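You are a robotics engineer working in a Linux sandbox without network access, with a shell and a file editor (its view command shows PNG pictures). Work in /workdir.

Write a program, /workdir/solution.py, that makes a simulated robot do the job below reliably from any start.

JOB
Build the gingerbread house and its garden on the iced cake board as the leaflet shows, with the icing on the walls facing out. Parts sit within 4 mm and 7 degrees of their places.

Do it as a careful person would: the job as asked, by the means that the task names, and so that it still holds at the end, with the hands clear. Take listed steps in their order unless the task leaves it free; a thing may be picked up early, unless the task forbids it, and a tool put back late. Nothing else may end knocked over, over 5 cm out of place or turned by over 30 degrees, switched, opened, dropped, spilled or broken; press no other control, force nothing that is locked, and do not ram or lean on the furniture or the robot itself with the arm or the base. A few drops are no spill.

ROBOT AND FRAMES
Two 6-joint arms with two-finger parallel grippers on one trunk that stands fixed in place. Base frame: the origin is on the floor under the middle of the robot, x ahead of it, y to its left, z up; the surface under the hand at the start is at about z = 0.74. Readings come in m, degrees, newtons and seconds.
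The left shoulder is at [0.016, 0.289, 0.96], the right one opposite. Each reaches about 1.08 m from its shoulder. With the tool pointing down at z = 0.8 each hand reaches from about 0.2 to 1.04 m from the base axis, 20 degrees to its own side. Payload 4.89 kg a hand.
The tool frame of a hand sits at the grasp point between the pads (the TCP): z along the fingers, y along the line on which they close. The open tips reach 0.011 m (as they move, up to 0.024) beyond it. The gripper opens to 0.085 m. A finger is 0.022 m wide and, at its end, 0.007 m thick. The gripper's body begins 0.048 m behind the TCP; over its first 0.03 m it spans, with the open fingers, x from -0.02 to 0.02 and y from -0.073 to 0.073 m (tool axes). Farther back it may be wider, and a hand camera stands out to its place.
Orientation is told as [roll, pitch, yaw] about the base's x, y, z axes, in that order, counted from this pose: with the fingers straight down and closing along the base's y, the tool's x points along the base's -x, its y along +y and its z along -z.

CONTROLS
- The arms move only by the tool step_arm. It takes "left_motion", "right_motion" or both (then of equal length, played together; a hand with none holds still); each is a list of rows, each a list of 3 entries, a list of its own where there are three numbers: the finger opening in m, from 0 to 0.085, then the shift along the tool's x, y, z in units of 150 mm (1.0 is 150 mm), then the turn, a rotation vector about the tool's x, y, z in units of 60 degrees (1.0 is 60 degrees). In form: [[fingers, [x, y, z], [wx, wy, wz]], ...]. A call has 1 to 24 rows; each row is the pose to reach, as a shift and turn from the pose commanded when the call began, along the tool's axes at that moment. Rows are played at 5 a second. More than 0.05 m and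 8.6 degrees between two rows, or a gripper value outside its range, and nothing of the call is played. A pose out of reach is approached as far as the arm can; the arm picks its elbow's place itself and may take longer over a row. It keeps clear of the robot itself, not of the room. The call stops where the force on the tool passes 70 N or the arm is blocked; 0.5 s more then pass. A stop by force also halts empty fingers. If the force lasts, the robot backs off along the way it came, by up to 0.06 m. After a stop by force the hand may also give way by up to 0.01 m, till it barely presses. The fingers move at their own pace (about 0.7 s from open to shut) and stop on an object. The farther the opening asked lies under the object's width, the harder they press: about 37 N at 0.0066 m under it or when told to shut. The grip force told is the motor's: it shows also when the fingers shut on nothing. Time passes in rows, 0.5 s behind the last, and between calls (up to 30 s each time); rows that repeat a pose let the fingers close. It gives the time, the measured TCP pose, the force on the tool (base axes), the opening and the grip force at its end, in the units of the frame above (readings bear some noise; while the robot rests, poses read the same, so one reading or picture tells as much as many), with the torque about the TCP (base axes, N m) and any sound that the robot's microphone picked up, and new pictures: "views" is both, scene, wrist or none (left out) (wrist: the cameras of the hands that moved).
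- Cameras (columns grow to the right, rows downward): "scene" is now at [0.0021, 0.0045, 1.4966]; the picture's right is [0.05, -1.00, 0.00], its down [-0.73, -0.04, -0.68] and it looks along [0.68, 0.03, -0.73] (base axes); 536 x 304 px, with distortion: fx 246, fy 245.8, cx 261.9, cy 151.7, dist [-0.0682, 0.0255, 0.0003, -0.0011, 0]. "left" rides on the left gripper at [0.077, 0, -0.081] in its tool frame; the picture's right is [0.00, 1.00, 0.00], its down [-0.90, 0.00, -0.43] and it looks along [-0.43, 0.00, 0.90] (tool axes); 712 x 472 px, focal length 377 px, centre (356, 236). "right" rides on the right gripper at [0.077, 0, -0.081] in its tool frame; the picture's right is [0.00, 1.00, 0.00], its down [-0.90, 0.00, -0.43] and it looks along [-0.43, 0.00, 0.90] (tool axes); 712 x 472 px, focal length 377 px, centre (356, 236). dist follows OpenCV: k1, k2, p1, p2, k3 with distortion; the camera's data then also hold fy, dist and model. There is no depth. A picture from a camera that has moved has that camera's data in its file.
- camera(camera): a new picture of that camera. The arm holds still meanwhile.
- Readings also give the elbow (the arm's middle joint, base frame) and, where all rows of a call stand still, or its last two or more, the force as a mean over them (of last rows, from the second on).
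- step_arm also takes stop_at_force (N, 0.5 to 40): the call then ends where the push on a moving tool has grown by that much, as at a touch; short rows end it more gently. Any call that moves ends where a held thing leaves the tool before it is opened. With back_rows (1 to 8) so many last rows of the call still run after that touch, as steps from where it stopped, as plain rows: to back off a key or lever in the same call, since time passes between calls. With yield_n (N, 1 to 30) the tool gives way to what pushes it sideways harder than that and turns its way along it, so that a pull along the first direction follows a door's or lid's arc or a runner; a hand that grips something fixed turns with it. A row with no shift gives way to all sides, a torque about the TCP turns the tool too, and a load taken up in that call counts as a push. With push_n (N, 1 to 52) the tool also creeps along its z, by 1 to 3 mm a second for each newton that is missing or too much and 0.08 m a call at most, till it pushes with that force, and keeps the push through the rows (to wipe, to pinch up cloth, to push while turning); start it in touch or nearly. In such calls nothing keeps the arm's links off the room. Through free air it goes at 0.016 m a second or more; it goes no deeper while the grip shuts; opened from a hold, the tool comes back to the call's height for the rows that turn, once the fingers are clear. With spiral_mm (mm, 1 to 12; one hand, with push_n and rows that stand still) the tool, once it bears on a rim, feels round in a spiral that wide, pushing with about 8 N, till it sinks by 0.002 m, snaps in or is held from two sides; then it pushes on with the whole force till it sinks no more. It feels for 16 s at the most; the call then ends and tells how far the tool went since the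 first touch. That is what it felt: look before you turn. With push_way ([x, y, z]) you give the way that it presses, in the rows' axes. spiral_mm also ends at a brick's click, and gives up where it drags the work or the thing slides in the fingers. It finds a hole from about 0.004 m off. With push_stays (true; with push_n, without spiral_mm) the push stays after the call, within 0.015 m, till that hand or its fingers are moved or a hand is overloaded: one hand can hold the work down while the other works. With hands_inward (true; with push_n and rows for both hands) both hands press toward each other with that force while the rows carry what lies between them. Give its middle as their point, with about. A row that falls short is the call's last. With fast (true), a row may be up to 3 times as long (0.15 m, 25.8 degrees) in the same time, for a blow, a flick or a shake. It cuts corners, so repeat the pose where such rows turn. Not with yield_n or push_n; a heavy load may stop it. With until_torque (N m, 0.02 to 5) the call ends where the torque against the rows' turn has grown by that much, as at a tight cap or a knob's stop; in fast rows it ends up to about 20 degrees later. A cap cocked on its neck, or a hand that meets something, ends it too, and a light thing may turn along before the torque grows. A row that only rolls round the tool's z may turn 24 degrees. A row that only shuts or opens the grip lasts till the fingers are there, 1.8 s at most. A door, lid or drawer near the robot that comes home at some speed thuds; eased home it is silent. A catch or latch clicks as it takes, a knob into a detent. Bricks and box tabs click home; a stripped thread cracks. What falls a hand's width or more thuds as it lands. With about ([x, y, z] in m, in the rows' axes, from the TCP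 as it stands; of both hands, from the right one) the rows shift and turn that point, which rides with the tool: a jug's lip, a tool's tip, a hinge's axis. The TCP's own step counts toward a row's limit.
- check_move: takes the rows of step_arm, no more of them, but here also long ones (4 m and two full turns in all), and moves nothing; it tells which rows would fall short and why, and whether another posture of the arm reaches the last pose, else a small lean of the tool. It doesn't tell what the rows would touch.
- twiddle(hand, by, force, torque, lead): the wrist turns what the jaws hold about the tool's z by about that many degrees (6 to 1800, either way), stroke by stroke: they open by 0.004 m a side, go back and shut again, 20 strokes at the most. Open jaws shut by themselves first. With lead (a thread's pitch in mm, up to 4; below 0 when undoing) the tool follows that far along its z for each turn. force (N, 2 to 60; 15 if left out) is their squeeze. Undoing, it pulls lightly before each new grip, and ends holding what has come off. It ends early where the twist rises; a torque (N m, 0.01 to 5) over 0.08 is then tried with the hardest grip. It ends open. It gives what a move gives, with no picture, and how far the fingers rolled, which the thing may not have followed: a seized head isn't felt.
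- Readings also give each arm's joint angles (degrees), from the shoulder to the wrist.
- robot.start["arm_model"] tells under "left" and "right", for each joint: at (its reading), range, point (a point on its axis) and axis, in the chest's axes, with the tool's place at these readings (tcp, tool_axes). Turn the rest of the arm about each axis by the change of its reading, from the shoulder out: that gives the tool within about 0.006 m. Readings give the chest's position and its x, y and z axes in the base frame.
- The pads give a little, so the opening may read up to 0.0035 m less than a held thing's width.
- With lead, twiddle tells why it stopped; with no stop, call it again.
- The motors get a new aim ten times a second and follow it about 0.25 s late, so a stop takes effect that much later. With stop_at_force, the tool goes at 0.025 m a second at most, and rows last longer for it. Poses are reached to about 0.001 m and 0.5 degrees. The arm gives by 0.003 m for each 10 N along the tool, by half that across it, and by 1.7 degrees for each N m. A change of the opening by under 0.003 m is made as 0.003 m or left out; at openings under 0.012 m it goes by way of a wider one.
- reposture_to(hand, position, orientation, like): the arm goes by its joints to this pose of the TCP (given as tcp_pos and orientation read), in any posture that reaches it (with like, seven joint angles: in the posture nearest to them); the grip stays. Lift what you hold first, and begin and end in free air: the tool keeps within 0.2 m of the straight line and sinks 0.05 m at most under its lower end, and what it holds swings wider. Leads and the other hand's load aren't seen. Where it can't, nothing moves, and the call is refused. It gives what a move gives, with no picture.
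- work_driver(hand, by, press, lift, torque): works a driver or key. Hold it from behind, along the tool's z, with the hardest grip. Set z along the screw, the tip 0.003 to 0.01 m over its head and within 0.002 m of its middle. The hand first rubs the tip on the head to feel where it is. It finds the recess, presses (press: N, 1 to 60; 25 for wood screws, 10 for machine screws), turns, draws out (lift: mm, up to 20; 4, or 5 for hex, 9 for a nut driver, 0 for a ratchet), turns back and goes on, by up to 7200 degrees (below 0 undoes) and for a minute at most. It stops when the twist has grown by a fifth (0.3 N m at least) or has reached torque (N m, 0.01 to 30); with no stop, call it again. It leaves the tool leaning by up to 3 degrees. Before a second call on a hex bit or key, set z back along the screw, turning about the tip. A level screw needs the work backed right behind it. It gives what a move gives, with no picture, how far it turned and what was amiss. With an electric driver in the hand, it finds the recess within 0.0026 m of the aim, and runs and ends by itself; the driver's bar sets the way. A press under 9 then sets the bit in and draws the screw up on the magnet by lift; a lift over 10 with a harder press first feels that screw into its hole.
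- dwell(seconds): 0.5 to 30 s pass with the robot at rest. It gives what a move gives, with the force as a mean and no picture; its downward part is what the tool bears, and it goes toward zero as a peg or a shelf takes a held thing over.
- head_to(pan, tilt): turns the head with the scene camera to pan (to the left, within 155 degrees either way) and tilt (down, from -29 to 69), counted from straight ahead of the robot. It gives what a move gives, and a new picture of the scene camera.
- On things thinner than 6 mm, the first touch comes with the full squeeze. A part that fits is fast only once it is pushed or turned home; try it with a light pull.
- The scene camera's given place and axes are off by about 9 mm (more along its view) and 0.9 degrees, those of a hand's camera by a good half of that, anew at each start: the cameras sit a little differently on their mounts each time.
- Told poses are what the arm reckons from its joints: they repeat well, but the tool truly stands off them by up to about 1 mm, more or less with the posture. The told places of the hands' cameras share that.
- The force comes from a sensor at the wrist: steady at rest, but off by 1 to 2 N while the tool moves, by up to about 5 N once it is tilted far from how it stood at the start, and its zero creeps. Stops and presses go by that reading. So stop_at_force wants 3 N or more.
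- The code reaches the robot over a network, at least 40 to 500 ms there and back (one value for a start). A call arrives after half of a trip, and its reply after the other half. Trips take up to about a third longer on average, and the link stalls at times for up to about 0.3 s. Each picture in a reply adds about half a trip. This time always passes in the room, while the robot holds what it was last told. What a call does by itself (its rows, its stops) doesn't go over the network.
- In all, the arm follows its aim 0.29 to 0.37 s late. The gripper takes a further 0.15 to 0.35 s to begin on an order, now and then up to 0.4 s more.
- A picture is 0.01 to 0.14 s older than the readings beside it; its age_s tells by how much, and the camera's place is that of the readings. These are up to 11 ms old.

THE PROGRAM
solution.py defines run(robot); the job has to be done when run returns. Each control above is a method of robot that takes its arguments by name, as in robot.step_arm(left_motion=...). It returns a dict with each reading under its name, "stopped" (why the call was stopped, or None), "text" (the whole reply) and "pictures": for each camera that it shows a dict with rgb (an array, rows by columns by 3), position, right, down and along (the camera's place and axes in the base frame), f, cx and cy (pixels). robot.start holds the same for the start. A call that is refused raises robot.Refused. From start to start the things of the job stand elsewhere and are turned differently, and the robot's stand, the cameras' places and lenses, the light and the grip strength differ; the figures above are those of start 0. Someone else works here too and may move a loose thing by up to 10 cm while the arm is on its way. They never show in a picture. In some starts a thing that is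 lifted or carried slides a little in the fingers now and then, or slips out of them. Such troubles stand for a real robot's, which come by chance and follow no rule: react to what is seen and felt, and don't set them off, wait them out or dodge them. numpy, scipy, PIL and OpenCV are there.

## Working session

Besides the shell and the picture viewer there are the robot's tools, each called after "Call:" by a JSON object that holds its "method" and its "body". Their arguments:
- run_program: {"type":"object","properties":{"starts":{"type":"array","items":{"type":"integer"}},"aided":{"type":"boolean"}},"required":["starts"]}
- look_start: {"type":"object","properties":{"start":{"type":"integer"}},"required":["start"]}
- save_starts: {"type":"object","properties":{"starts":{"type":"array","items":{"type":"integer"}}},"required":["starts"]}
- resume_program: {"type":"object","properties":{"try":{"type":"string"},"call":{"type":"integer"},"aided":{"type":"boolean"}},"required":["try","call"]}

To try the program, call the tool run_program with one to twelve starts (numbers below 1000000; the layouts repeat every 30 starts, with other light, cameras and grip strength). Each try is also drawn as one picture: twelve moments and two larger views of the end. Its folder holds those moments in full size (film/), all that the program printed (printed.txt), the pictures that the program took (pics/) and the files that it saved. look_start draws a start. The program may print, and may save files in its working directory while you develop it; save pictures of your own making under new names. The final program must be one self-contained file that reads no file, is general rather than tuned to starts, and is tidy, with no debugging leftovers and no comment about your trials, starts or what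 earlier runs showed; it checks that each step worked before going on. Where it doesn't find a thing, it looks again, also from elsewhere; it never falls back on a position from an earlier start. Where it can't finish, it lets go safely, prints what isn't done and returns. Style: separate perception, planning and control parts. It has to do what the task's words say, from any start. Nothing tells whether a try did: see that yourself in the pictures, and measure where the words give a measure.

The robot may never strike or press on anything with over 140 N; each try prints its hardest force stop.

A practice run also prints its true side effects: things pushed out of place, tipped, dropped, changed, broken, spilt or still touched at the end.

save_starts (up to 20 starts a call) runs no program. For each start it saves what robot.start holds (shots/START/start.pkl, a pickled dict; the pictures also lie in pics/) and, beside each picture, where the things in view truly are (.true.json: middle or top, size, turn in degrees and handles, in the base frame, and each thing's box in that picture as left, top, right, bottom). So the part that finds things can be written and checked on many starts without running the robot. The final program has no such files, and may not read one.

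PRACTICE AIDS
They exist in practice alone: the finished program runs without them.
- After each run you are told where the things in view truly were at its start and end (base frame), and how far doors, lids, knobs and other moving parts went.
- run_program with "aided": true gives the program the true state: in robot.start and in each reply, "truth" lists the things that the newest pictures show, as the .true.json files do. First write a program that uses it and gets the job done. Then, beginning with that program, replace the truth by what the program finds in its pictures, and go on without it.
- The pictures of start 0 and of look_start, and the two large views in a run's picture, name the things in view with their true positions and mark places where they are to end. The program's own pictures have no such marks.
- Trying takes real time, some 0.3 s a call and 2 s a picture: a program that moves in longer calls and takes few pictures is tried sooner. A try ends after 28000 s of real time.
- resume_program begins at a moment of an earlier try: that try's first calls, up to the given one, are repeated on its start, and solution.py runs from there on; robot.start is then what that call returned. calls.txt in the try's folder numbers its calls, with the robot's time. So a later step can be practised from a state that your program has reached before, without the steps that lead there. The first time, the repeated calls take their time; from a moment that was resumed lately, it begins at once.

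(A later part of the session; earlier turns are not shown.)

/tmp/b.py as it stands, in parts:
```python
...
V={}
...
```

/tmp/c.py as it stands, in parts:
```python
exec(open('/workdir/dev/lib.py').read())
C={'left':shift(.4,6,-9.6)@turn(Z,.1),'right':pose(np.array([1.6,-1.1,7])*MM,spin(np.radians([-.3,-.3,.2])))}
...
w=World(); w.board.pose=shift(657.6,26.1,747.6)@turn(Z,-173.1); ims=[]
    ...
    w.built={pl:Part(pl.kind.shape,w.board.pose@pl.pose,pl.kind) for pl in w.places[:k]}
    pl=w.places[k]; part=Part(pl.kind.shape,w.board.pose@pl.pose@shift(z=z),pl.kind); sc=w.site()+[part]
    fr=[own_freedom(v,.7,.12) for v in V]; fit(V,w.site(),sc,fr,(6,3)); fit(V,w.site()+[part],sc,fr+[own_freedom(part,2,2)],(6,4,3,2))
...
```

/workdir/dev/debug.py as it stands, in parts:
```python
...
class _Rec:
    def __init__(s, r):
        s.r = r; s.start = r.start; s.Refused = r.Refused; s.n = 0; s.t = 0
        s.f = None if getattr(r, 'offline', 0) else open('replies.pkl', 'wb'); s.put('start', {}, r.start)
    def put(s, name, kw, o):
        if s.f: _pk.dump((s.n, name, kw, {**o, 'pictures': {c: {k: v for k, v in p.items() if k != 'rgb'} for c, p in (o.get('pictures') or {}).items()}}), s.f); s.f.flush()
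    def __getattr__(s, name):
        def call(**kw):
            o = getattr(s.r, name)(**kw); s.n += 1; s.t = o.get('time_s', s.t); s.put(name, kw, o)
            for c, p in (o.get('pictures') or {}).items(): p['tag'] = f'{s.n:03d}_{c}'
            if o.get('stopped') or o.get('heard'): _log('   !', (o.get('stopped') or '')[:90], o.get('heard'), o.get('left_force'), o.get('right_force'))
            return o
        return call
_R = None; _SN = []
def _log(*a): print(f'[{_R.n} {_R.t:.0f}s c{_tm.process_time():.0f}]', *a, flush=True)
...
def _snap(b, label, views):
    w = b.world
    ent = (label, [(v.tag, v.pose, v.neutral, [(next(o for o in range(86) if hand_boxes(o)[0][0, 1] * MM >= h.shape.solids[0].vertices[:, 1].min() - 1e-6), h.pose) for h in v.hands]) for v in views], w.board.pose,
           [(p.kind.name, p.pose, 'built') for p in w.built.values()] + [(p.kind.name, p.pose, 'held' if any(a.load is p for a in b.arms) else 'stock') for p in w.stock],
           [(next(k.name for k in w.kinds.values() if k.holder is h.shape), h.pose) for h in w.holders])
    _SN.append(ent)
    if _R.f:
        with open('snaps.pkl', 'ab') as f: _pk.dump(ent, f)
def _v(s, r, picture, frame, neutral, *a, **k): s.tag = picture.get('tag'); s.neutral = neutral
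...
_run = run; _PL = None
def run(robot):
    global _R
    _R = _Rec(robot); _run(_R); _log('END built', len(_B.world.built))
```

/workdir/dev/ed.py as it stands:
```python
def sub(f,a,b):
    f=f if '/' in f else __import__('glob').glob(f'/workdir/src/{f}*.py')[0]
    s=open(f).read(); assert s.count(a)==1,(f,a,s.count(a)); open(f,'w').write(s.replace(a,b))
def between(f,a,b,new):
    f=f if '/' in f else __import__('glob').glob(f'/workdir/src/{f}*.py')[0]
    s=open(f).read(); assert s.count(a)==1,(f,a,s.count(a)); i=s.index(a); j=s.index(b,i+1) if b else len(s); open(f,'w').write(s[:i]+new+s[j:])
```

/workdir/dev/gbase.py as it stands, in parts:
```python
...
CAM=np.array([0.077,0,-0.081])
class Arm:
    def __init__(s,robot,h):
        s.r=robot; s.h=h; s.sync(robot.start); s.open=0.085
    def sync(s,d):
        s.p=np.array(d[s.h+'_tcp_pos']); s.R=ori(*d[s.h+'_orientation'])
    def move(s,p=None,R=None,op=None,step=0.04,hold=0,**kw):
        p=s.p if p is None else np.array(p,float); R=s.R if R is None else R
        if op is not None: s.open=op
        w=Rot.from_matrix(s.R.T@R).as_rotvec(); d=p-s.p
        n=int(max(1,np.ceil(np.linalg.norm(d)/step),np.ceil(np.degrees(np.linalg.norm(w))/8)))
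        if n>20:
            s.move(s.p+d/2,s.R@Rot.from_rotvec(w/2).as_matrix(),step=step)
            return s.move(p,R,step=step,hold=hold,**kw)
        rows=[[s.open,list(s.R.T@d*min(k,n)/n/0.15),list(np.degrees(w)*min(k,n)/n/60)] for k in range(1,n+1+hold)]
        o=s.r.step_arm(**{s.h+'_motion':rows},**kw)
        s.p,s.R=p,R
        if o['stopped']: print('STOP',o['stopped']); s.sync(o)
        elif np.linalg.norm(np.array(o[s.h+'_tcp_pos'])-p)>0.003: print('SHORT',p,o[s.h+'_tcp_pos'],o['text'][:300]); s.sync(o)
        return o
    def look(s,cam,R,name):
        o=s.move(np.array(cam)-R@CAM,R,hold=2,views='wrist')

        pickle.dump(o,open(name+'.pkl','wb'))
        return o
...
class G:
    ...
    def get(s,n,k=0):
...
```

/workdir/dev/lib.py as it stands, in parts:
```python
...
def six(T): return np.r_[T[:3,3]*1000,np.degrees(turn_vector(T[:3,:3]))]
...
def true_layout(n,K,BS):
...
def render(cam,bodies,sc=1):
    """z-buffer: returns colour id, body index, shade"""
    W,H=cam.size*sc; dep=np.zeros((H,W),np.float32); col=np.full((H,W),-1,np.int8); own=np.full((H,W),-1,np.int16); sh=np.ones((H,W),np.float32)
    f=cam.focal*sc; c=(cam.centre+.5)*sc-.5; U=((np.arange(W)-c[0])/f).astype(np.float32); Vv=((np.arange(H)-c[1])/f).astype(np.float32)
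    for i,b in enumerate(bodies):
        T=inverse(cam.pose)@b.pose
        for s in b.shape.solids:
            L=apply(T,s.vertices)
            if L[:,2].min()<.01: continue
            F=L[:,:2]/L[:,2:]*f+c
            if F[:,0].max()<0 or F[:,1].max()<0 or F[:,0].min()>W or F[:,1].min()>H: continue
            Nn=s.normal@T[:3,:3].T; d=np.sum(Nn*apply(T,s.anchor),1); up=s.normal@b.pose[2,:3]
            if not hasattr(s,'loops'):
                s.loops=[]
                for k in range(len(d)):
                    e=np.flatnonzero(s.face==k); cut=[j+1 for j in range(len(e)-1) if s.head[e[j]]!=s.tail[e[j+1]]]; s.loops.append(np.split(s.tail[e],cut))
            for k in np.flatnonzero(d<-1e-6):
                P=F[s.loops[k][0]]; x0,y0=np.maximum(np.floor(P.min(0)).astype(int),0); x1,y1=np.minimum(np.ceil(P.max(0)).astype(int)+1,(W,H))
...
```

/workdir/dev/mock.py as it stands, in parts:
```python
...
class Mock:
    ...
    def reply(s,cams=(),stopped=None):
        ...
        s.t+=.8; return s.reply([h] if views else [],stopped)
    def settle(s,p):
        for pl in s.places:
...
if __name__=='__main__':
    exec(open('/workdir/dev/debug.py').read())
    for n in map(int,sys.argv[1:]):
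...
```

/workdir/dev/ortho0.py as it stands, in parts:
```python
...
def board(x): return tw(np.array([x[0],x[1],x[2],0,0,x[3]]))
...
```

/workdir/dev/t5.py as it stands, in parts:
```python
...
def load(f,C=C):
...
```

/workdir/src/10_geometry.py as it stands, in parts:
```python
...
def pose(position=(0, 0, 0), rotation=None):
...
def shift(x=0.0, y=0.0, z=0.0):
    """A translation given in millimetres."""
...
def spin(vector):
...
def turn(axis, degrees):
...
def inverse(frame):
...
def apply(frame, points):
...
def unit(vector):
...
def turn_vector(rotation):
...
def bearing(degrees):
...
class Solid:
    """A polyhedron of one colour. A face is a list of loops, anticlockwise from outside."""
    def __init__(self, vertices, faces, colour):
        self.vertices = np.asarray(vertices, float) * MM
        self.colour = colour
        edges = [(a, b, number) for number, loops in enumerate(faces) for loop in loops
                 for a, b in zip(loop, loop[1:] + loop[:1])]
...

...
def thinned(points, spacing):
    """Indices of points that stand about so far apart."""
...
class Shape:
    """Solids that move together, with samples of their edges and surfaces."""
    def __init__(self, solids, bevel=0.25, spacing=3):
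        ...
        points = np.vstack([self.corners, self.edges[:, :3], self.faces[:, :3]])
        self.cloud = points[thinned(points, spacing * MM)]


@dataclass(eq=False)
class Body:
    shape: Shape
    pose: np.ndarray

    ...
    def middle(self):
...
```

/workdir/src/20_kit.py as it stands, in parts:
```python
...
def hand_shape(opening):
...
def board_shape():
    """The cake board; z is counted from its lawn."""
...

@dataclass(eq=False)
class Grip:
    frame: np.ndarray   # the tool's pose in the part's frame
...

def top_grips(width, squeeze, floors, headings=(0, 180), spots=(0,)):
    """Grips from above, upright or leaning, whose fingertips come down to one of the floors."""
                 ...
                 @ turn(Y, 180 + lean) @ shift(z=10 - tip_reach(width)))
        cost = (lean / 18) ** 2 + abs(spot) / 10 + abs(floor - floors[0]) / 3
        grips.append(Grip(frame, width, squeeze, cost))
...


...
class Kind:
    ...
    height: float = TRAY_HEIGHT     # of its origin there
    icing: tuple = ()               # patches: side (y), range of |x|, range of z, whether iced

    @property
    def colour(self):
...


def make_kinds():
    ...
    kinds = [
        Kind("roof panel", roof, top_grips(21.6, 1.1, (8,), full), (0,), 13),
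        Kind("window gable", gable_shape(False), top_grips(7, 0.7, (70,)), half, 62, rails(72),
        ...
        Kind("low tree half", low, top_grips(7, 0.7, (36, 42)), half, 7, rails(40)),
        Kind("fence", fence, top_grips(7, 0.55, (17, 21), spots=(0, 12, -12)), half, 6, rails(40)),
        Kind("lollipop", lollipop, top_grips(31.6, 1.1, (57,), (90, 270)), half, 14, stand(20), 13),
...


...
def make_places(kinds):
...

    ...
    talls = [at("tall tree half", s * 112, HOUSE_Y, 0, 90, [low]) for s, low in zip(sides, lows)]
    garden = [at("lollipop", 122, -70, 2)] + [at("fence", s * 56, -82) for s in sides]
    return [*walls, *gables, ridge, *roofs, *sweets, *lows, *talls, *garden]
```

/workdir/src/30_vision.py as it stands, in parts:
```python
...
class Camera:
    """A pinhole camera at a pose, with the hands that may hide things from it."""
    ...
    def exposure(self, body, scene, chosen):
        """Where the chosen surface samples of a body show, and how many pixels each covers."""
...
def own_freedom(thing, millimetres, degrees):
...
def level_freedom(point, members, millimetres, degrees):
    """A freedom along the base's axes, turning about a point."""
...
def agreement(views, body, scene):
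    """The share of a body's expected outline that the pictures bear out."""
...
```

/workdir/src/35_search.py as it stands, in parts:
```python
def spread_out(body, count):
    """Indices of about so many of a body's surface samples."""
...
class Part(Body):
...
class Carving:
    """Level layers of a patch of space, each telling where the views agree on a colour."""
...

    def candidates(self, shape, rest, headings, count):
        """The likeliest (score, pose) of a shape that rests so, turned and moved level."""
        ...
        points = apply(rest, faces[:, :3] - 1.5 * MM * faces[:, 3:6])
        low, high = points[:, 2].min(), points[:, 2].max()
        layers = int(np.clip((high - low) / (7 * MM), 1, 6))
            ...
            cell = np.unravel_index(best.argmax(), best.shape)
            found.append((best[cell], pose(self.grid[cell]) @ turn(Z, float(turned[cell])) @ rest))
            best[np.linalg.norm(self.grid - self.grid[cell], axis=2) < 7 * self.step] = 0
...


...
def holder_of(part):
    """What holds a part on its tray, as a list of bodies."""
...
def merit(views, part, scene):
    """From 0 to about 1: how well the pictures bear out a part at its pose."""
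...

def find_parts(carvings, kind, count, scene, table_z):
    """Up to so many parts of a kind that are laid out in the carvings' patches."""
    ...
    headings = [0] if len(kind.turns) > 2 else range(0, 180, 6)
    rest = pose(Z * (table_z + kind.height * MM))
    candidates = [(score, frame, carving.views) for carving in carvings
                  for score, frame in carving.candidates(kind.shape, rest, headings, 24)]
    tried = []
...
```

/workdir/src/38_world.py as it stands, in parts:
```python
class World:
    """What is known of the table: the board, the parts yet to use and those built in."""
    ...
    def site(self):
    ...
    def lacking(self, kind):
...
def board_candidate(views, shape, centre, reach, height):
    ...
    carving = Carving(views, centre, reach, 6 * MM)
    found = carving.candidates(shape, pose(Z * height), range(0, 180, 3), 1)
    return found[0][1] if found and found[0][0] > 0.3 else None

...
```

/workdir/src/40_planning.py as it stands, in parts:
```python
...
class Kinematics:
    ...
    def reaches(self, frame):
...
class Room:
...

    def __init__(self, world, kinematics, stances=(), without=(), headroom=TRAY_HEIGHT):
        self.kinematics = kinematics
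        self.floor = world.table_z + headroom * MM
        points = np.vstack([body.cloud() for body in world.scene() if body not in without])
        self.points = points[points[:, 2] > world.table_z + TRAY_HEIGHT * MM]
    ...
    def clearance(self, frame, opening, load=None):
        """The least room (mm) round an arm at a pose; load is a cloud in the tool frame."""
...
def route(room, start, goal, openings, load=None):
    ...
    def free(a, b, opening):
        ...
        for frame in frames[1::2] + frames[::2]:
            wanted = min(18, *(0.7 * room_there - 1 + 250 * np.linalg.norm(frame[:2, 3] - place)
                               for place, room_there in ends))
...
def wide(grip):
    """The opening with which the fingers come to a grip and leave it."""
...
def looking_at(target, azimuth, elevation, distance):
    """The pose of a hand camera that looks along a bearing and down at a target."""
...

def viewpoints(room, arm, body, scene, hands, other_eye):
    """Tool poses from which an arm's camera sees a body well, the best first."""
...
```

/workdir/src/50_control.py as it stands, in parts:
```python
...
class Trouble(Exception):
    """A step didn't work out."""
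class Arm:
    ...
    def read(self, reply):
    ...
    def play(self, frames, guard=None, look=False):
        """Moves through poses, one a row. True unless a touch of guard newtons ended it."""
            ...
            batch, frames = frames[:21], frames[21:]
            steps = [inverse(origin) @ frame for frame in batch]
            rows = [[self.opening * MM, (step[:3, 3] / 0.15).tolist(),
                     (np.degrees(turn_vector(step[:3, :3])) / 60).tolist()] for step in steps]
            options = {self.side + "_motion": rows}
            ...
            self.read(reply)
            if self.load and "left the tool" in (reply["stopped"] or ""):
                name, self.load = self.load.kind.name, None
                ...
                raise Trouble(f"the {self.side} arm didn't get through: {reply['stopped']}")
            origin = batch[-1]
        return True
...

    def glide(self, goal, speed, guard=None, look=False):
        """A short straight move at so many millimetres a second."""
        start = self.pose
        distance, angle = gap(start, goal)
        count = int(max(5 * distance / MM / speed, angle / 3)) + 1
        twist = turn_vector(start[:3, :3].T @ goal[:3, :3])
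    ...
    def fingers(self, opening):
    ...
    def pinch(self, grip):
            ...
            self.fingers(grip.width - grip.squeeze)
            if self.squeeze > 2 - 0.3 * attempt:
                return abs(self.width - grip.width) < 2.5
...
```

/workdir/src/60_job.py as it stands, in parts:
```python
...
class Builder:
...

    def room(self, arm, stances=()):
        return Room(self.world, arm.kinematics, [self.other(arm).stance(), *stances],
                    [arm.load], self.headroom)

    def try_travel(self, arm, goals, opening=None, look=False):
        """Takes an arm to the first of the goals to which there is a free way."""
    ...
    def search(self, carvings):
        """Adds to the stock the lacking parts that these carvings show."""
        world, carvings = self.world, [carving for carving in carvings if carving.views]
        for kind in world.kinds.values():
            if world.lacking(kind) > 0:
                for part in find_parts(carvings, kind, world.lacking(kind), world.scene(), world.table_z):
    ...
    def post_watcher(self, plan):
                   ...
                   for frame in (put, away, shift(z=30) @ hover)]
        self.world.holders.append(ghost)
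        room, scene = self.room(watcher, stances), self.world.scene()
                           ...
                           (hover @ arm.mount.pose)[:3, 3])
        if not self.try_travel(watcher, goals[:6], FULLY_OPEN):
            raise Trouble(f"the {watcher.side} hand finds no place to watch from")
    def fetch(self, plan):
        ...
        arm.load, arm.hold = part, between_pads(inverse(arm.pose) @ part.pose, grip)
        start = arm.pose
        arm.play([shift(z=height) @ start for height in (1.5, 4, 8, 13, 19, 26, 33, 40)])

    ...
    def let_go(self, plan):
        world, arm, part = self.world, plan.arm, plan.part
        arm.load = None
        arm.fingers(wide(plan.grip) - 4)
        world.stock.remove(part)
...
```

View /workdir/v/a.png

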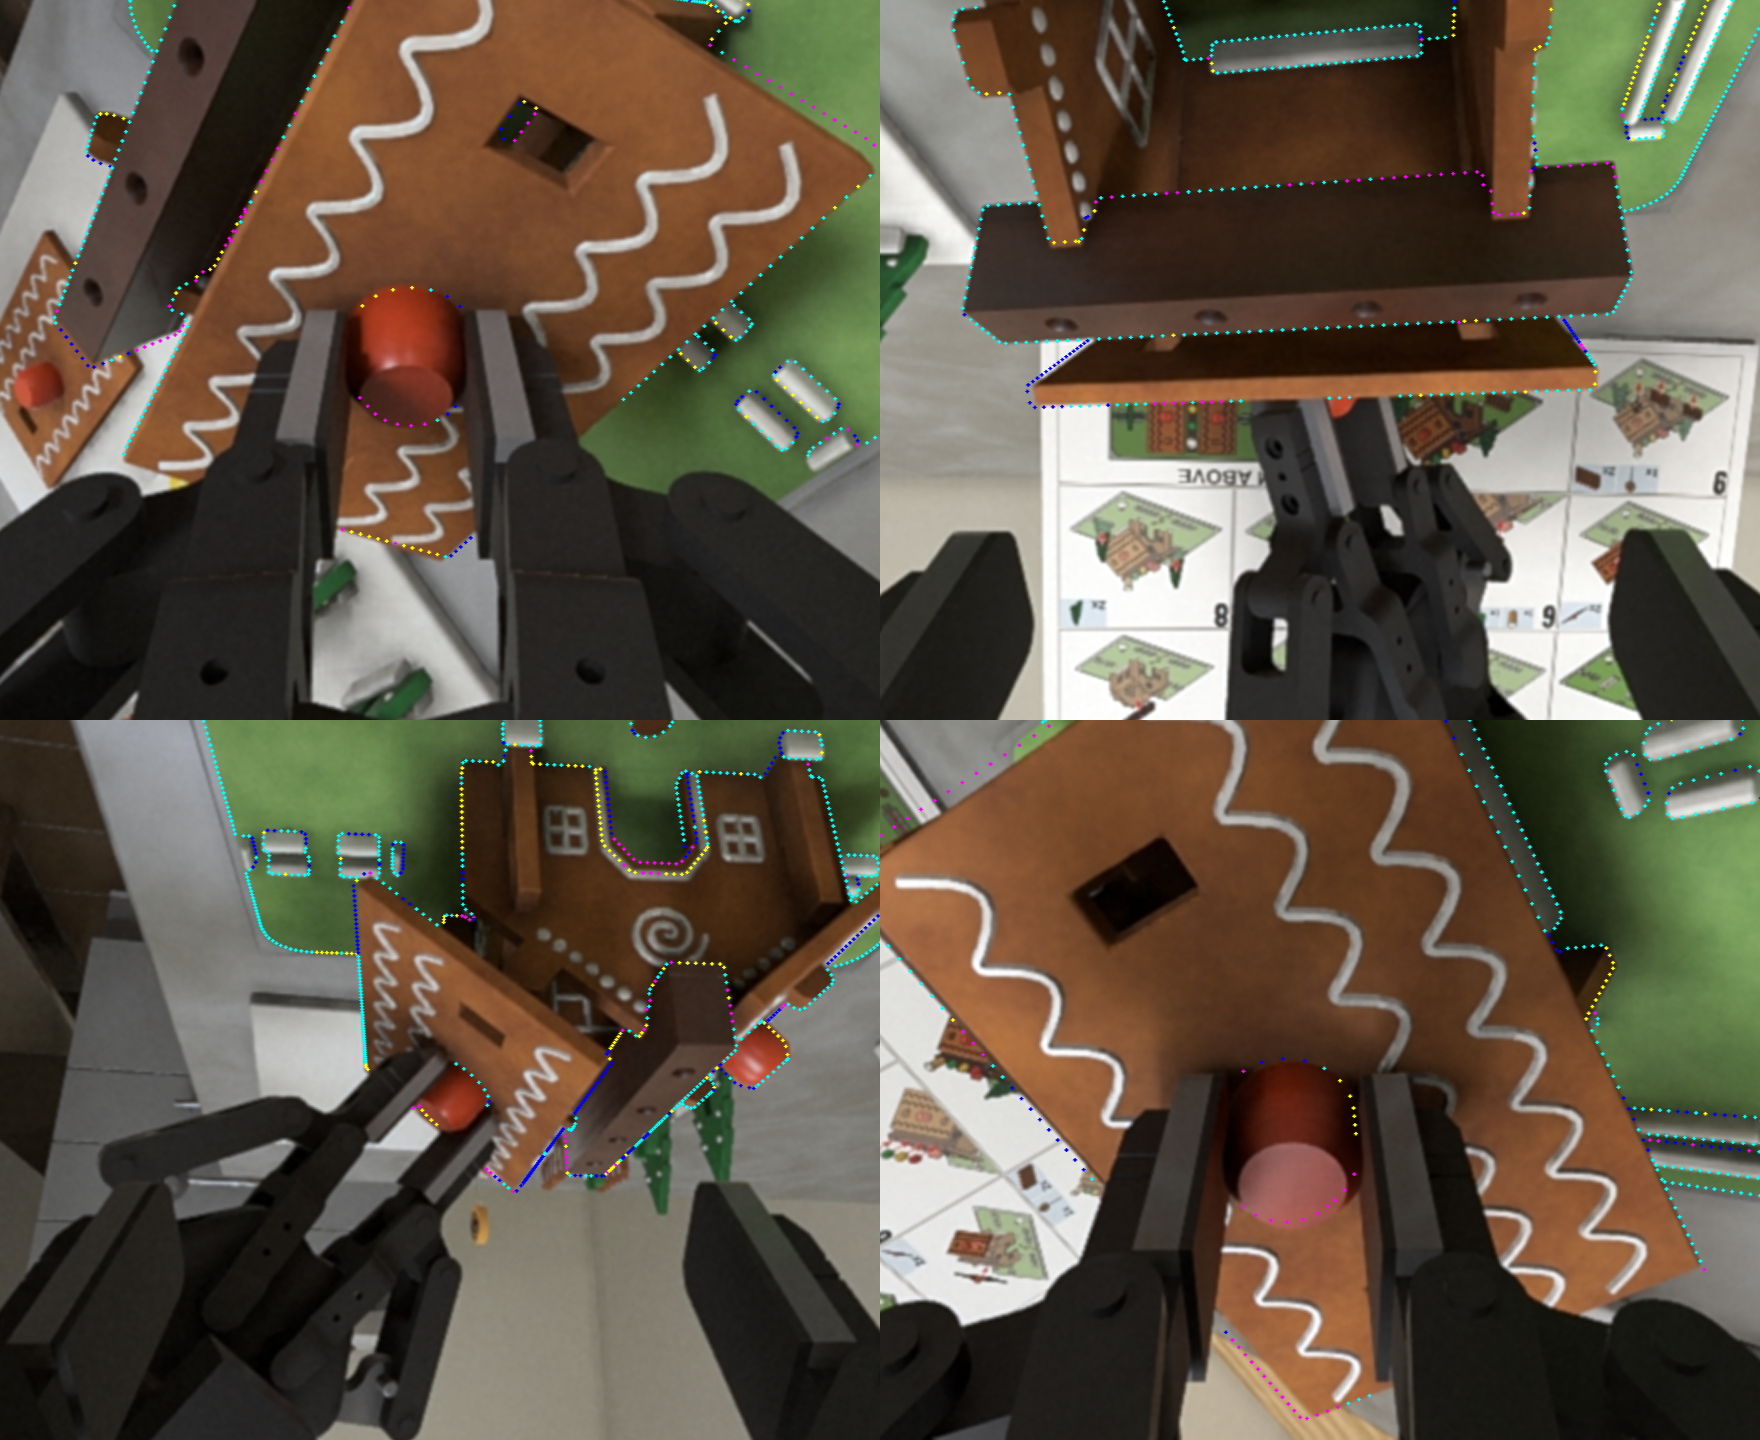

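```bash
cd /workdir; export OMP_NUM_THREADS=1 OPENBLAS_NUM_THREADS=1; python - <<'E'
exec(open('dev/ed.py').read())
sub('10','''        self.colour = colour
''','''        self.loops, self.colour = faces, colour
''')
sub('10','''        self.cloud = points[thinned(points, spacing * MM)]
''','''        self.cloud = points[thinned(points, spacing * MM)]

    def squashed(self, axis, share):
        """This shape, shorter by a share along an axis."""
        scale = (np.eye(3) - share * np.outer(axis, axis)) / MM
        return Shape([Solid(s.vertices @ scale, s.loops, s.colour) for s in self.solids])
''')
s=open('dev/lib.py').read().replace("hasattr(s,'loops')","hasattr(s,'lps')").replace("s.loops","s.lps"); open('dev/lib.py','w').write(s)
s=open('/tmp/c.py').read()
i=s.index('    pl=w.places[k]')
s=s[:i]+'''    pl=w.places[k]; V0=[v.pose for v in V]
    for sh in (0,.01,.02,.03,.04,.05,.06):
        for v,p in zip(V,V0): v.pose=p
        F=w.board.pose@pl.pose@shift(z=z); ax=hands[k-5].pose[:3,1]@F[:3,:3]
        part=Part(pl.kind.shape.squashed(ax,sh),F,pl.kind); sc=w.site()+[part]
        fr=[own_freedom(v,.7,.12) for v in V]; fit(V,w.site(),sc,fr,(6,3)); fit(V,w.site()+[part],sc,fr+[own_freedom(part,2,2)],(10,6,4,3,2))
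        print(sh,ax,six(inverse(w.board.pose@pl.pose)@part.pose),np.array([agreement([v],part,sc) for v in V]))
'''
open('/tmp/d.py','w').write(s)
E
python /tmp/d.py
```

```text
0 [ 0.5  -0.87  0.  ] [-1.5  -0.76 23.11  1.54 -0.23  1.09] [0.56 0.57]
0.01 [ 0.5  -0.87  0.  ] [-1.48 -0.49 23.42  1.04 -0.18  0.85] [0.63 0.63]
0.02 [ 0.5  -0.87  0.  ] [-1.35 -0.24 23.72  0.55 -0.22  0.6 ] [0.72 0.83]
0.03 [ 0.5  -0.87  0.  ] [-1.24  0.01 23.97  0.11 -0.29  0.32] [0.82 0.83]
0.04 [ 0.5  -0.87  0.  ] [-0.84  0.31 24.28 -0.44 -0.37  0.13] [0.83 0.81]
0.05 [ 0.5  -0.87  0.  ] [-0.39  0.56 24.44 -0.92 -0.66 -0.11] [0.72 0.71]
0.06 [ 0.5  -0.87  0.  ] [ 0.    0.86 24.64 -1.6  -0.84 -0.33] [0.66 0.6 ]
0 [-0.5  -0.86 -0.01] [-2.02  0.25 24.29 -0.39  0.98 -0.7 ] [0.48 0.59]
0.01 [-0.5  -0.86 -0.01] [-2.1  -0.09 24.58  0.9  -0.08 -0.35] [0.7  0.65]
0.02 [-0.5  -0.86 -0.01] [-1.97 -0.36 24.84  0.93 -0.4  -0.09] [0.71 0.71]
0.03 [-0.5  -0.86 -0.01] [-1.87 -0.6  24.81  0.33 -0.13  0.15] [0.82 0.74]
0.04 [-0.5  -0.86 -0.01] [-1.84 -0.95 25.3   1.04 -0.18  0.35] [0.71 0.72]
0.05 [-0.5  -0.86 -0.01] [-1.71 -1.36 25.73  1.94 -0.23  0.62] [0.64 0.6 ]
0.06 [-0.5  -0.86 -0.01] [-1.58 -1.73 26.23  2.74 -0.34  0.88] [0.61 0.56]
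```

```bash
cd /workdir; export OMP_NUM_THREADS=1 OPENBLAS_NUM_THREADS=1; python - <<'E'
exec(open('dev/ed.py').read())
sub('20','''cost = (lean / 18) ** 2 + abs(spot) / 10 + abs(floor - floors[0]) / 3''','''cost = ((lean / 11) ** 2 + abs(spot) / 10 + abs(floor - floors[0]) / 3
                    + skew_cost * abs(bearing(heading)[1]))''')
sub('20','spots=(0,)):','spots=(0,), skew_cost=0):')
sub('20','top_grips(21.6, 1.1, (8,), full), (0,), 13),','top_grips(21.6, 1.1, (8,), full, skew_cost=4), (0,), 13,\n             give=0.022),')
sub('20','''whether iced
''','''whether iced
    give: float = 0                 # the share by which a grip presses it together
''')
sub('20','''@dataclass(eq=False)
class Place''','''# The slots of the kit's two racks: what stands in each, and where.
RACKS = (
    (("side wall", 0, -85), ("side wall", 0, -35), ("door gable", 0, 25), ("window gable", 0, 85)),
    (("low tree half", -42.5, -25), ("low tree half", 42.5, -25), ("fence", 127.5, -25),
     ("tall tree half", -42.5, 25), ("tall tree half", 42.5, 25), ("fence", 127.5, 25),
     ("yellow gumdrop", -57.5, -90), ("chimney", -7.5, -90), ("green gumdrop", 42.5, -90),
     ("red gumdrop", 92.5, -90), ("lollipop", 142.5, -90)))


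@dataclass(eq=False)
class Place''')
between('35','    def candidates(','        low, high = points','''    def candidates(self, bodies, headings, count):
        """The likeliest (score, level motion) for bodies that are given round the origin."""
        colour, points = bodies[0].shape.solids[0].colour, []
        for body in bodies:
            faces = body.shape.faces[body.shape.face_colour == colour]
            points.append(apply(body.pose, faces[:, :3] - 1.5 * MM * faces[:, 3:6]))
        points = np.vstack(points)
''')
sub('35',' @ turn(Z, float(turned[cell])) @ rest))',' @ turn(Z, float(turned[cell]))))')
sub('35','''    rest = pose(Z * (table_z + kind.height * MM))
    candidates = [(score, frame, carving.views) for carving in carvings
                  for score, frame in carving.candidates(kind.shape, rest, headings, 24)]''','''    rest = pose(Z * (table_z + kind.height * MM) - kind.shape.middle * (1, 1, 0))
    candidates = [(score, frame @ rest, carving.views) for carving in carvings
                  for score, frame in carving.candidates([Body(kind.shape, rest)], headings, 24)]''')
sub('38','carving.candidates(shape, pose(Z * height), range(0, 180, 3), 1)','carving.candidates([Body(shape, pose(Z * height))], range(0, 180, 3), 1)')
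sub('38','return found[0][1] if','return found[0][1] @ pose(Z * height) if')
sub('35','def find_parts(','''def find_rack(carvings, slots, table_z):
    """The parts that stand in a rack with these slots (kind, x, y), and the rack's holders."""
    def filled(frame):
        return [Part(kind.shape, frame @ shift(x, y, table_z / MM + kind.height), kind)
                for kind, x, y in slots]

    candidates = [(score, frame, carving.views) for carving in carvings
                  for score, frame in carving.candidates(filled(pose()), range(0, 360, 4), 2)]
    best = 0.35, [], []
    for _, frame, views in sorted(candidates, key=lambda candidate: -candidate[0]):
        for half_turn in (0, 180):
            parts = filled(frame @ turn(Z, half_turn))
            holders = [holder for part in parts for holder in holder_of(part)]
            scene = parts + holders
            fit(views, parts, scene, [level_freedom(frame[:3, 3], scene, (5, 5, 0.5), (0, 0, 4))])
            fit(views, parts, scene, [own_freedom(part, (1, 0.5, 0.3), 1) for part in parts], (3,))
            merits = np.array([merit(views, part, scene) for part in parts])
            if merits.mean() > best[0]:
                best = merits.mean(), list(itertools.compress(parts, merits > 0.35)), holders
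            if best[0] > 0.62:
                return best[1:]
    return best[1:]


def find_parts(''')
sub('60','''        for kind in world.kinds.values():
            if world.lacking(kind) > 0:''','''        for rack in RACKS:
            slots = [(world.kinds[name], x, y) for name, x, y in rack]
            if not any(holder.shape is slots[0][0].holder for holder in world.holders):
                parts, holders = find_rack(carvings, slots, world.table_z)
                world.stock += parts
                world.holders += holders
        for kind in world.kinds.values():
            if world.lacking(kind) > 0:''')
sub('40','min(18, *(0.7 * room_there - 1 + 250','min(18, *(min(3, 0.7 * room_there - 1) + 250')
between('40','def viewpoints(',None,'''def viewpoints(room, arm, bodies, scene, hands, other_eye):
    """Tool poses from which an arm's camera sees each of the bodies well, the best first."""
    target = np.mean([body.middle() for body in bodies], axis=0)

    def worth(frame):
        if not (room.kinematics.reaches(frame) and room.clearance(frame, FULLY_OPEN) > 24):
            return 0
        camera = Camera(arm.lens, frame @ arm.mount.pose,
                        [*hands, Body(hand_shape(FULLY_OPEN), frame)])
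        area = min(camera.exposure(body, [*scene, body], spread_out(body, 120))[1].sum()
                   for body in bodies)
        sight = unit(target - camera.pose[:3, 3])
        stereo = np.linalg.norm(np.cross(sight, unit(target - other_eye)))
        way = gap(frame, arm.pose)[0]
        return (np.sqrt(area) * (0.4 + stereo) * (sight @ camera.pose[:3, 2]) ** 4
                / (1 + 0.6 * way + 0.1 * (way > 0)))

    options = [(worth(arm.pose), arm.pose)]
    for azimuth, elevation in itertools.product(range(-140, 141, 20), (22, 34, 48)):
        for distance in (0.22, 0.26, 0.31, 0.38):
            eye = looking_at(target, azimuth, elevation, distance)
            frame = eye @ inverse(arm.mount.pose)
            if arm.outward * (eye[1, 3] - target[1]) > -0.09:
                options.append((worth(frame), frame))
                if options[-1][0]:
                    break
    return [frame for score, frame in sorted(options, key=lambda option: -option[0]) if score]


''')
between('60','        self.world.holders.append(ghost)','        if not self.try_travel(watcher','''        goals = viewpoints(self.room(watcher, stances, [ghost]), watcher,
                           [ghost, Body(kind.shape, seat)], self.world.scene(),
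                           [Body(hand_shape(round(plan.grip.width)), hover)],
                           (hover @ arm.mount.pose)[:3, 3])
''')
sub('60','def room(self, arm, stances=()):','def room(self, arm, stances=(), extra=()):')
sub('60','[arm.load], self.headroom)','[arm.load], self.headroom, extra)')
sub('40','headroom=TRAY_HEIGHT):','headroom=TRAY_HEIGHT, extra=()):')
sub('40','for body in world.scene() if body not in without])','for body in [*world.scene(), *extra] if body not in without])')
sub('60','''        start = arm.pose
        arm.play([shift(z=height)''','''        if part.kind.give:
            part.shape = part.kind.shape.squashed(arm.hold[1, :3], part.kind.give)
        start = arm.pose
        arm.play([shift(z=height)''')
sub('60','''        arm.load = None
        arm.fingers(wide(plan.grip) - 4)''','''        arm.load, part.shape = None, part.kind.shape
        arm.fingers(wide(plan.grip) - 4)''')
between('50','            if self.load and "left the tool"','            origin = batch','''            stopped = reply["stopped"] or ""
            if "left the tool" in stopped:
                if self.load:
                    name, self.load = self.load.kind.name, None
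                    raise Trouble(f"the {name} slipped out of the fingers")
                stopped = ""
            if stopped and guard:
                self.picture = None
                return False
            distance, angle = gap(self.pose, batch[-1])
            if stopped or distance > 8 * MM or angle > 3:
                raise Trouble(f"the {self.side} arm didn't get through: {stopped}")
''')
between('50','    def glide(','    def settle','''    def glide(self, goal, speed, guard=None, look=False):
        """A short straight move at so many millimetres a second."""
        return self.play(steps(self.pose, goal, speed), guard, look)

''')
sub('50','''class Arm:''','''def steps(start, goal, speed):
    """The rows of a straight move at so many millimetres a second."""
    distance, angle = gap(start, goal)
    count = int(max(5 * distance / MM / speed, angle / 3)) + 1
    twist = turn_vector(start[:3, :3].T @ goal[:3, :3])
    return [pose(start[:3, 3] + share * (goal - start)[:3, 3], start[:3, :3] @ spin(share * twist))
            for share in np.arange(1, count + 1) / count]


class Arm:''')
sub('50','''            steps = [inverse(origin) @ frame for frame in batch]''','''            moves = [inverse(origin) @ frame for frame in batch]''')
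sub('50','''(step[:3, 3] / 0.15).tolist(),
                     (np.degrees(turn_vector(step[:3, :3])) / 60).tolist()] for step in steps]''','''(move[:3, 3] / 0.15).tolist(),
                     (np.degrees(turn_vector(move[:3, :3])) / 60).tolist()] for move in moves]''')
sub('50','self.squeeze > 2 - 0.3 * attempt','self.squeeze > 1.7 - 0.25 * attempt')
# logging
d='dev/debug.py'
sub(d,"s.f = None if getattr(r, 'offline', 0) else open('replies.pkl', 'wb'); s.put","s.f = None; s.log = []; s.put")
between(d,"        if s.f: _pk.dump(","    def __getattr__","""        s.log.append((s.n, name, {k: (v[-1], len(v)) if k.endswith('motion') else v for k, v in kw.items()}, {**{k: v for k, v in o.items() if k not in ('text',)}, 'pictures': {c: {k: v for k, v in p.items() if k != 'rgb'} for c, p in (o.get('pictures') or {}).items()}}))
""")
between(d,"    if _R.f:","def _v(","")
between(d,"    _R = _Rec(robot);",None,"""    _R = _Rec(robot)
    try: _run(_R)
    except BaseException:
        if getattr(robot, 'offline', 0): raise
        import traceback; print(traceback.format_exc()); _NOTES.append(traceback.format_exc()[-300:])
    _log('END built', len(_B.world.built))
    if not getattr(robot, 'offline', 0):
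        import zlib, base64
        z = base64.b85encode(zlib.compress(_pk.dumps((_R.log, _SN)), 9)).decode()
        for i in range(0, len(z), 4000): _print('@@' + z[i:i + 4000])
        _print((' ' * 500 + '\\n') * 8 + '\\n'.join(_NOTES[-14:]))
_NOTES = []; _print = print
def print(*a, **k):
    s = ' '.join(map(str, a)); _print(s, **k)
    if s[:1] not in '[ ' or 'END' in s or 'crash' in s: _NOTES.append(s[:150])
""")
E
cat > /tmp/b2.py <<'E'
exec(open('/tmp/b.py').read().split('_tp=')[0])
for r,(a,o) in enumerate(((0,.33),(-.1,.38),(.08,.28))):
    b=Builder.__new__(Builder); w=b.world=World(); board,parts=true_layout(0,w.kinds,board_shape()); w.board=board
    cs=[Carving(V[h][5+4*r:9+4*r],board.pose[:3,3]+(a,o*s,0),.26) for h,s in(('left',1),('right',-1))]; t=time.time()
    b.search(cs); print(len(w.stock),time.time()-t,[f'{p.kind.name[:5]} {merit(cs[int(p.middle()[1]<0)].views,p,w.scene()):.2f}' for p in w.stock])
E
python /tmp/b2.py;  timeout 570 python dev/mock.py 0 2>&1 | grep -E "PLAN|Trouble|MOCK|The|Err|File"
```

```text
18 11.925313711166382 ['side  0.99', 'side  0.93', 'door  0.84', 'windo 1.22', 'low t 0.70', 'low t 0.69', 'fence 0.63', 'tall  0.77', 'tall  0.77', 'fence 0.68', 'yello 0.66', 'chimn 0.69', 'green 0.76', 'red g 0.75', 'lolli 0.88', 'roof  0.97', 'roof  0.97', 'ridge 0.88']
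18 10.110613107681274 ['side  1.04', 'side  1.04', 'door  0.74', 'windo 1.21', 'low t 0.72', 'low t 0.66', 'fence 0.62', 'tall  0.76', 'tall  0.79', 'fence 0.65', 'yello 0.67', 'chimn 0.67', 'green 0.76', 'red g 0.74', 'lolli 0.87', 'roof  0.96', 'roof  0.96', 'ridge 0.89']
18 9.675718307495117 ['side  1.02', 'side  0.91', 'door  0.90', 'windo 1.12', 'low t 0.67', 'low t 0.70', 'fence 0.57', 'tall  0.75', 'tall  0.75', 'fence 0.61', 'yello 0.66', 'chimn 0.69', 'green 0.79', 'red g 0.78', 'lolli 0.76', 'roof  0.96', 'roof  0.95', 'ridge 0.92']
[17 44s c22] PLAN 0 side wall left lean 0 at [ 0. -0. 67.] rolls 77 -60 cost 5.0
[34 77s c25] PLAN 1 side wall left lean 0 at [-0.  0. 67.] rolls -102 -57 cost 7.6
[50 105s c28] PLAN 2 window gable left lean 0 at [ 0. -0. 94.] rolls 80 34 cost 5.5
[68 144s c32] PLAN 3 door gable left lean 0 at [ 0. -0. 94.] rolls 79 28 cost 4.4
[86 179s c36] PLAN 4 ridge bar left lean 0 at [-0.  0. 31.] rolls -1 -59 cost 5.0
[103 210s c41] PLAN 5 roof panel left lean 14 at [ 2.9  1.7 33.9] rolls 113 -40 cost 10.7
[121 250s c47] PLAN 6 roof panel right lean 0 at [ 0. -0. 32.] rolls 89 71 cost 4.9
[137 279s c54] PLAN 7 chimney right lean 0 at [ 0. -0. 44.] rolls 55 46 cost 3.9
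[155 309s c61] PLAN 8 green gumdrop right lean 0 at [ 0.  -0.  26.5] rolls 59 74 cost 7.1
[174 339s c71] PLAN 9 yellow gumdrop right lean 0 at [ 0.  -0.  26.5] rolls 51 72 cost 7.3
[190 366s c78] PLAN 10 red gumdrop right lean 0 at [ 0.  -0.  26.5] rolls 64 69 cost 7.5
[206 395s c84] PLAN 11 low tree half right lean 0 at [-0.  0. 66.] rolls -91 -15 cost 8.2
[224 430s c90] PLAN 12 low tree half right lean 0 at [-0.  0. 66.] rolls -97 -20 cost 8.1
[241 460s c97] PLAN 13 tall tree half right lean 0 at [ 0. -0. 86.] rolls 83 75 cost 7.2
[259 494s c103] PLAN 14 tall tree half right lean 0 at [ 0. -0. 86.] rolls 89 71 cost 7.6
[276 527s c109] PLAN 15 lollipop right lean 0 at [-0.  -0.  80.3] rolls 8 61 cost 5.1
Trouble: no hand can take a fence to its place.
[293 560s c124] PLAN 17 fence right lean 14 at [-15.4   0.   46.9] rolls -90 -29 cost 11.5
MOCK 0 placed 17 maxerr [1.  2.7 0.9 3.6 5.1 0.9] sim 602 pics 139 calls 313 hits [] real 131
```

```bash
cd /workdir; export OMP_NUM_THREADS=1 OPENBLAS_NUM_THREADS=1; python - <<'E'
exec(open('dev/ed.py').read())
sub('20','spots=(0, 12, -12)','spots=(0, 18, -18)')
sub('20','''[at("lollipop", 122, -70, 2)] + [at("fence", s * 56, -82) for s in sides]''','''[at("fence", s * 56, -82) for s in sides] + [at("lollipop", 122, -70, 2)]''')
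E
python -m cProfile -o /tmp/p.prof dev/mock.py 1 | grep -E "PLAN|Trouble|MOCK|The|Err|File"; python -c "
import pstats; pstats.Stats('/tmp/p.prof').sort_stats('cumtime').print_stats(32)" | cut -c1-150 | tail -34
```

```text
[17 43s c24] PLAN 0 side wall left lean 0 at [-0.  0. 67.] rolls -101 -78 cost 3.9
[33 74s c27] PLAN 1 side wall left lean 0 at [ 0. -0. 67.] rolls 80 -80 cost 7.4
[51 111s c31] PLAN 2 window gable left lean 0 at [ 0. -0. 94.] rolls 81 7 cost 4.6
[70 151s c35] PLAN 3 door gable left lean 0 at [-0.  0. 94.] rolls -99 15 cost 4.8
[88 186s c40] PLAN 4 ridge bar left lean 0 at [-0.  0. 31.] rolls 21 -79 cost 4.9
[112 227s c47] PLAN 5 roof panel left lean 0 at [ 0. -0. 32.] rolls 78 102 cost 4.8
[129 261s c54] PLAN 6 roof panel left lean 14 at [ 1.7  2.9 33.9] rolls 1 -23 cost 14.9
[147 299s c64] PLAN 7 chimney right lean 14 at [ 1.7 -2.9 45.9] rolls 23 25 cost 7.0
[163 328s c72] PLAN 8 green gumdrop right lean 0 at [ 0.  -0.  26.5] rolls 55 56 cost 8.6
[179 356s c82] PLAN 9 yellow gumdrop right lean 0 at [ 0.  -0.  26.5] rolls 47 58 cost 8.1
[197 385s c91] PLAN 10 red gumdrop right lean 0 at [ 0.  -0.  26.5] rolls 59 60 cost 7.9
[215 413s c99] PLAN 11 low tree half right lean 0 at [-0.  0. 66.] rolls -95 -38 cost 8.9
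[233 447s c105] PLAN 12 low tree half right lean 14 at [-3.4  0.  61.9] rolls 75 149 cost 11.3
[250 478s c111] PLAN 13 tall tree half right lean 0 at [ 0. -0. 86.] rolls 86 54 cost 8.6
[268 514s c116] PLAN 14 tall tree half right lean 27 at [ 6.4 -0.  88.4] rolls 88 64 cost 14.1
[286 549s c123] PLAN 15 fence right lean 14 at [-21.4   0.   42.9] rolls -94 -31 cost 10.3
Trouble: no hand can take a fence to its place.
[304 583s c130] PLAN 17 lollipop right lean 0 at [-0.  -0.  80.3] rolls 3 66 cost 6.3
MOCK 1 placed 17 maxerr [2.2 2.  1.7 3.7 5.2 1.1] sim 621 pics 145 calls 323 hits [] real 133
    411/1    0.012    0.000  134.583  134.583 {built-in method builtins.exec}
        1    0.001    0.001  134.583  134.583 dev/mock.py:1(<module>)
        1    0.000    0.000  133.117  133.117 <string>:71(run)
        1    0.000    0.000  133.117  133.117 /workdir/src/60_job.py:295(run)
        1    0.000    0.000  132.575  132.575 /workdir/src/60_job.py:281(build)
       18    0.001    0.000  110.560    6.142 /workdir/src/60_job.py:272(fill)
  381/108    0.007    0.000   76.396    0.707 <string>:24(new)
       17    0.002    0.000   49.528    2.913 /workdir/src/60_job.py:229(put_in)
      189    0.849    0.004   48.547    0.257 /workdir/src/30_vision.py:275(fit)
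       55    0.007    0.000   48.451    0.881 /workdir/src/60_job.py:164(measure)
     7584   13.472    0.002   43.719    0.006 /workdir/src/30_vision.py:75(cast)
     6530    1.032    0.000   43.165    0.007 /workdir/src/30_vision.py:178(__init__)
    10290    4.401    0.000   30.547    0.003 /workdir/src/40_planning.py:116(clearance)
      323    0.005    0.000   22.547    0.070 <string>:14(call)
        1    0.000    0.000   21.830   21.830 /workdir/src/60_job.py:143(survey)
    31579   12.128    0.000   21.498    0.001 /workdir/src/40_planning.py:70(box_distance)
       17    0.003    0.000   21.475    1.263 /workdir/src/60_job.py:207(fetch)
       17    0.001    0.000   20.205    1.189 /workdir/src/60_job.py:260(let_go)
       72    0.003    0.000   19.646    0.273 /workdir/src/60_job.py:21(try_travel)
  2700876   19.372    0.000   19.372    0.000 {method 'reduce' of 'numpy.ufunc' objects}
       18    0.001    0.000   19.352    1.075 <string>:46(choose_plan)
       18    0.042    0.002   19.292    1.072 /workdir/src/40_planning.py:225(choose_plan)
36280/30296    0.057    0.000   18.614    0.001 {built-in method builtins.min}
     2999    0.017    0.000   18.188    0.006 /workdir/src/40_planning.py:213(pose_cost)
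      236    0.021    0.000   16.498    0.070 /workdir/src/50_control.py:54(play)
      251    0.567    0.002   16.268    0.065 dev/mock.py:35(step_arm)
     7968    0.019    0.000   15.325    0.002 /workdir/src/40_planning.py:218(<genexpr>)
       34    0.001    0.000   13.991    0.411 /workdir/src/60_job.py:35(travel)
       17    0.002    0.000   13.767    0.810 /workdir/src/60_job.py:191(post_watcher)
      324    0.081    0.000   12.691    0.039 dev/mock.py:28(reply)
   108583   12.516    0.000   12.516    0.000 /workdir/src/10_geometry.py:96(crossings)
      145    3.287    0.023   12.494    0.086 dev/mock.py:23(pic)
```

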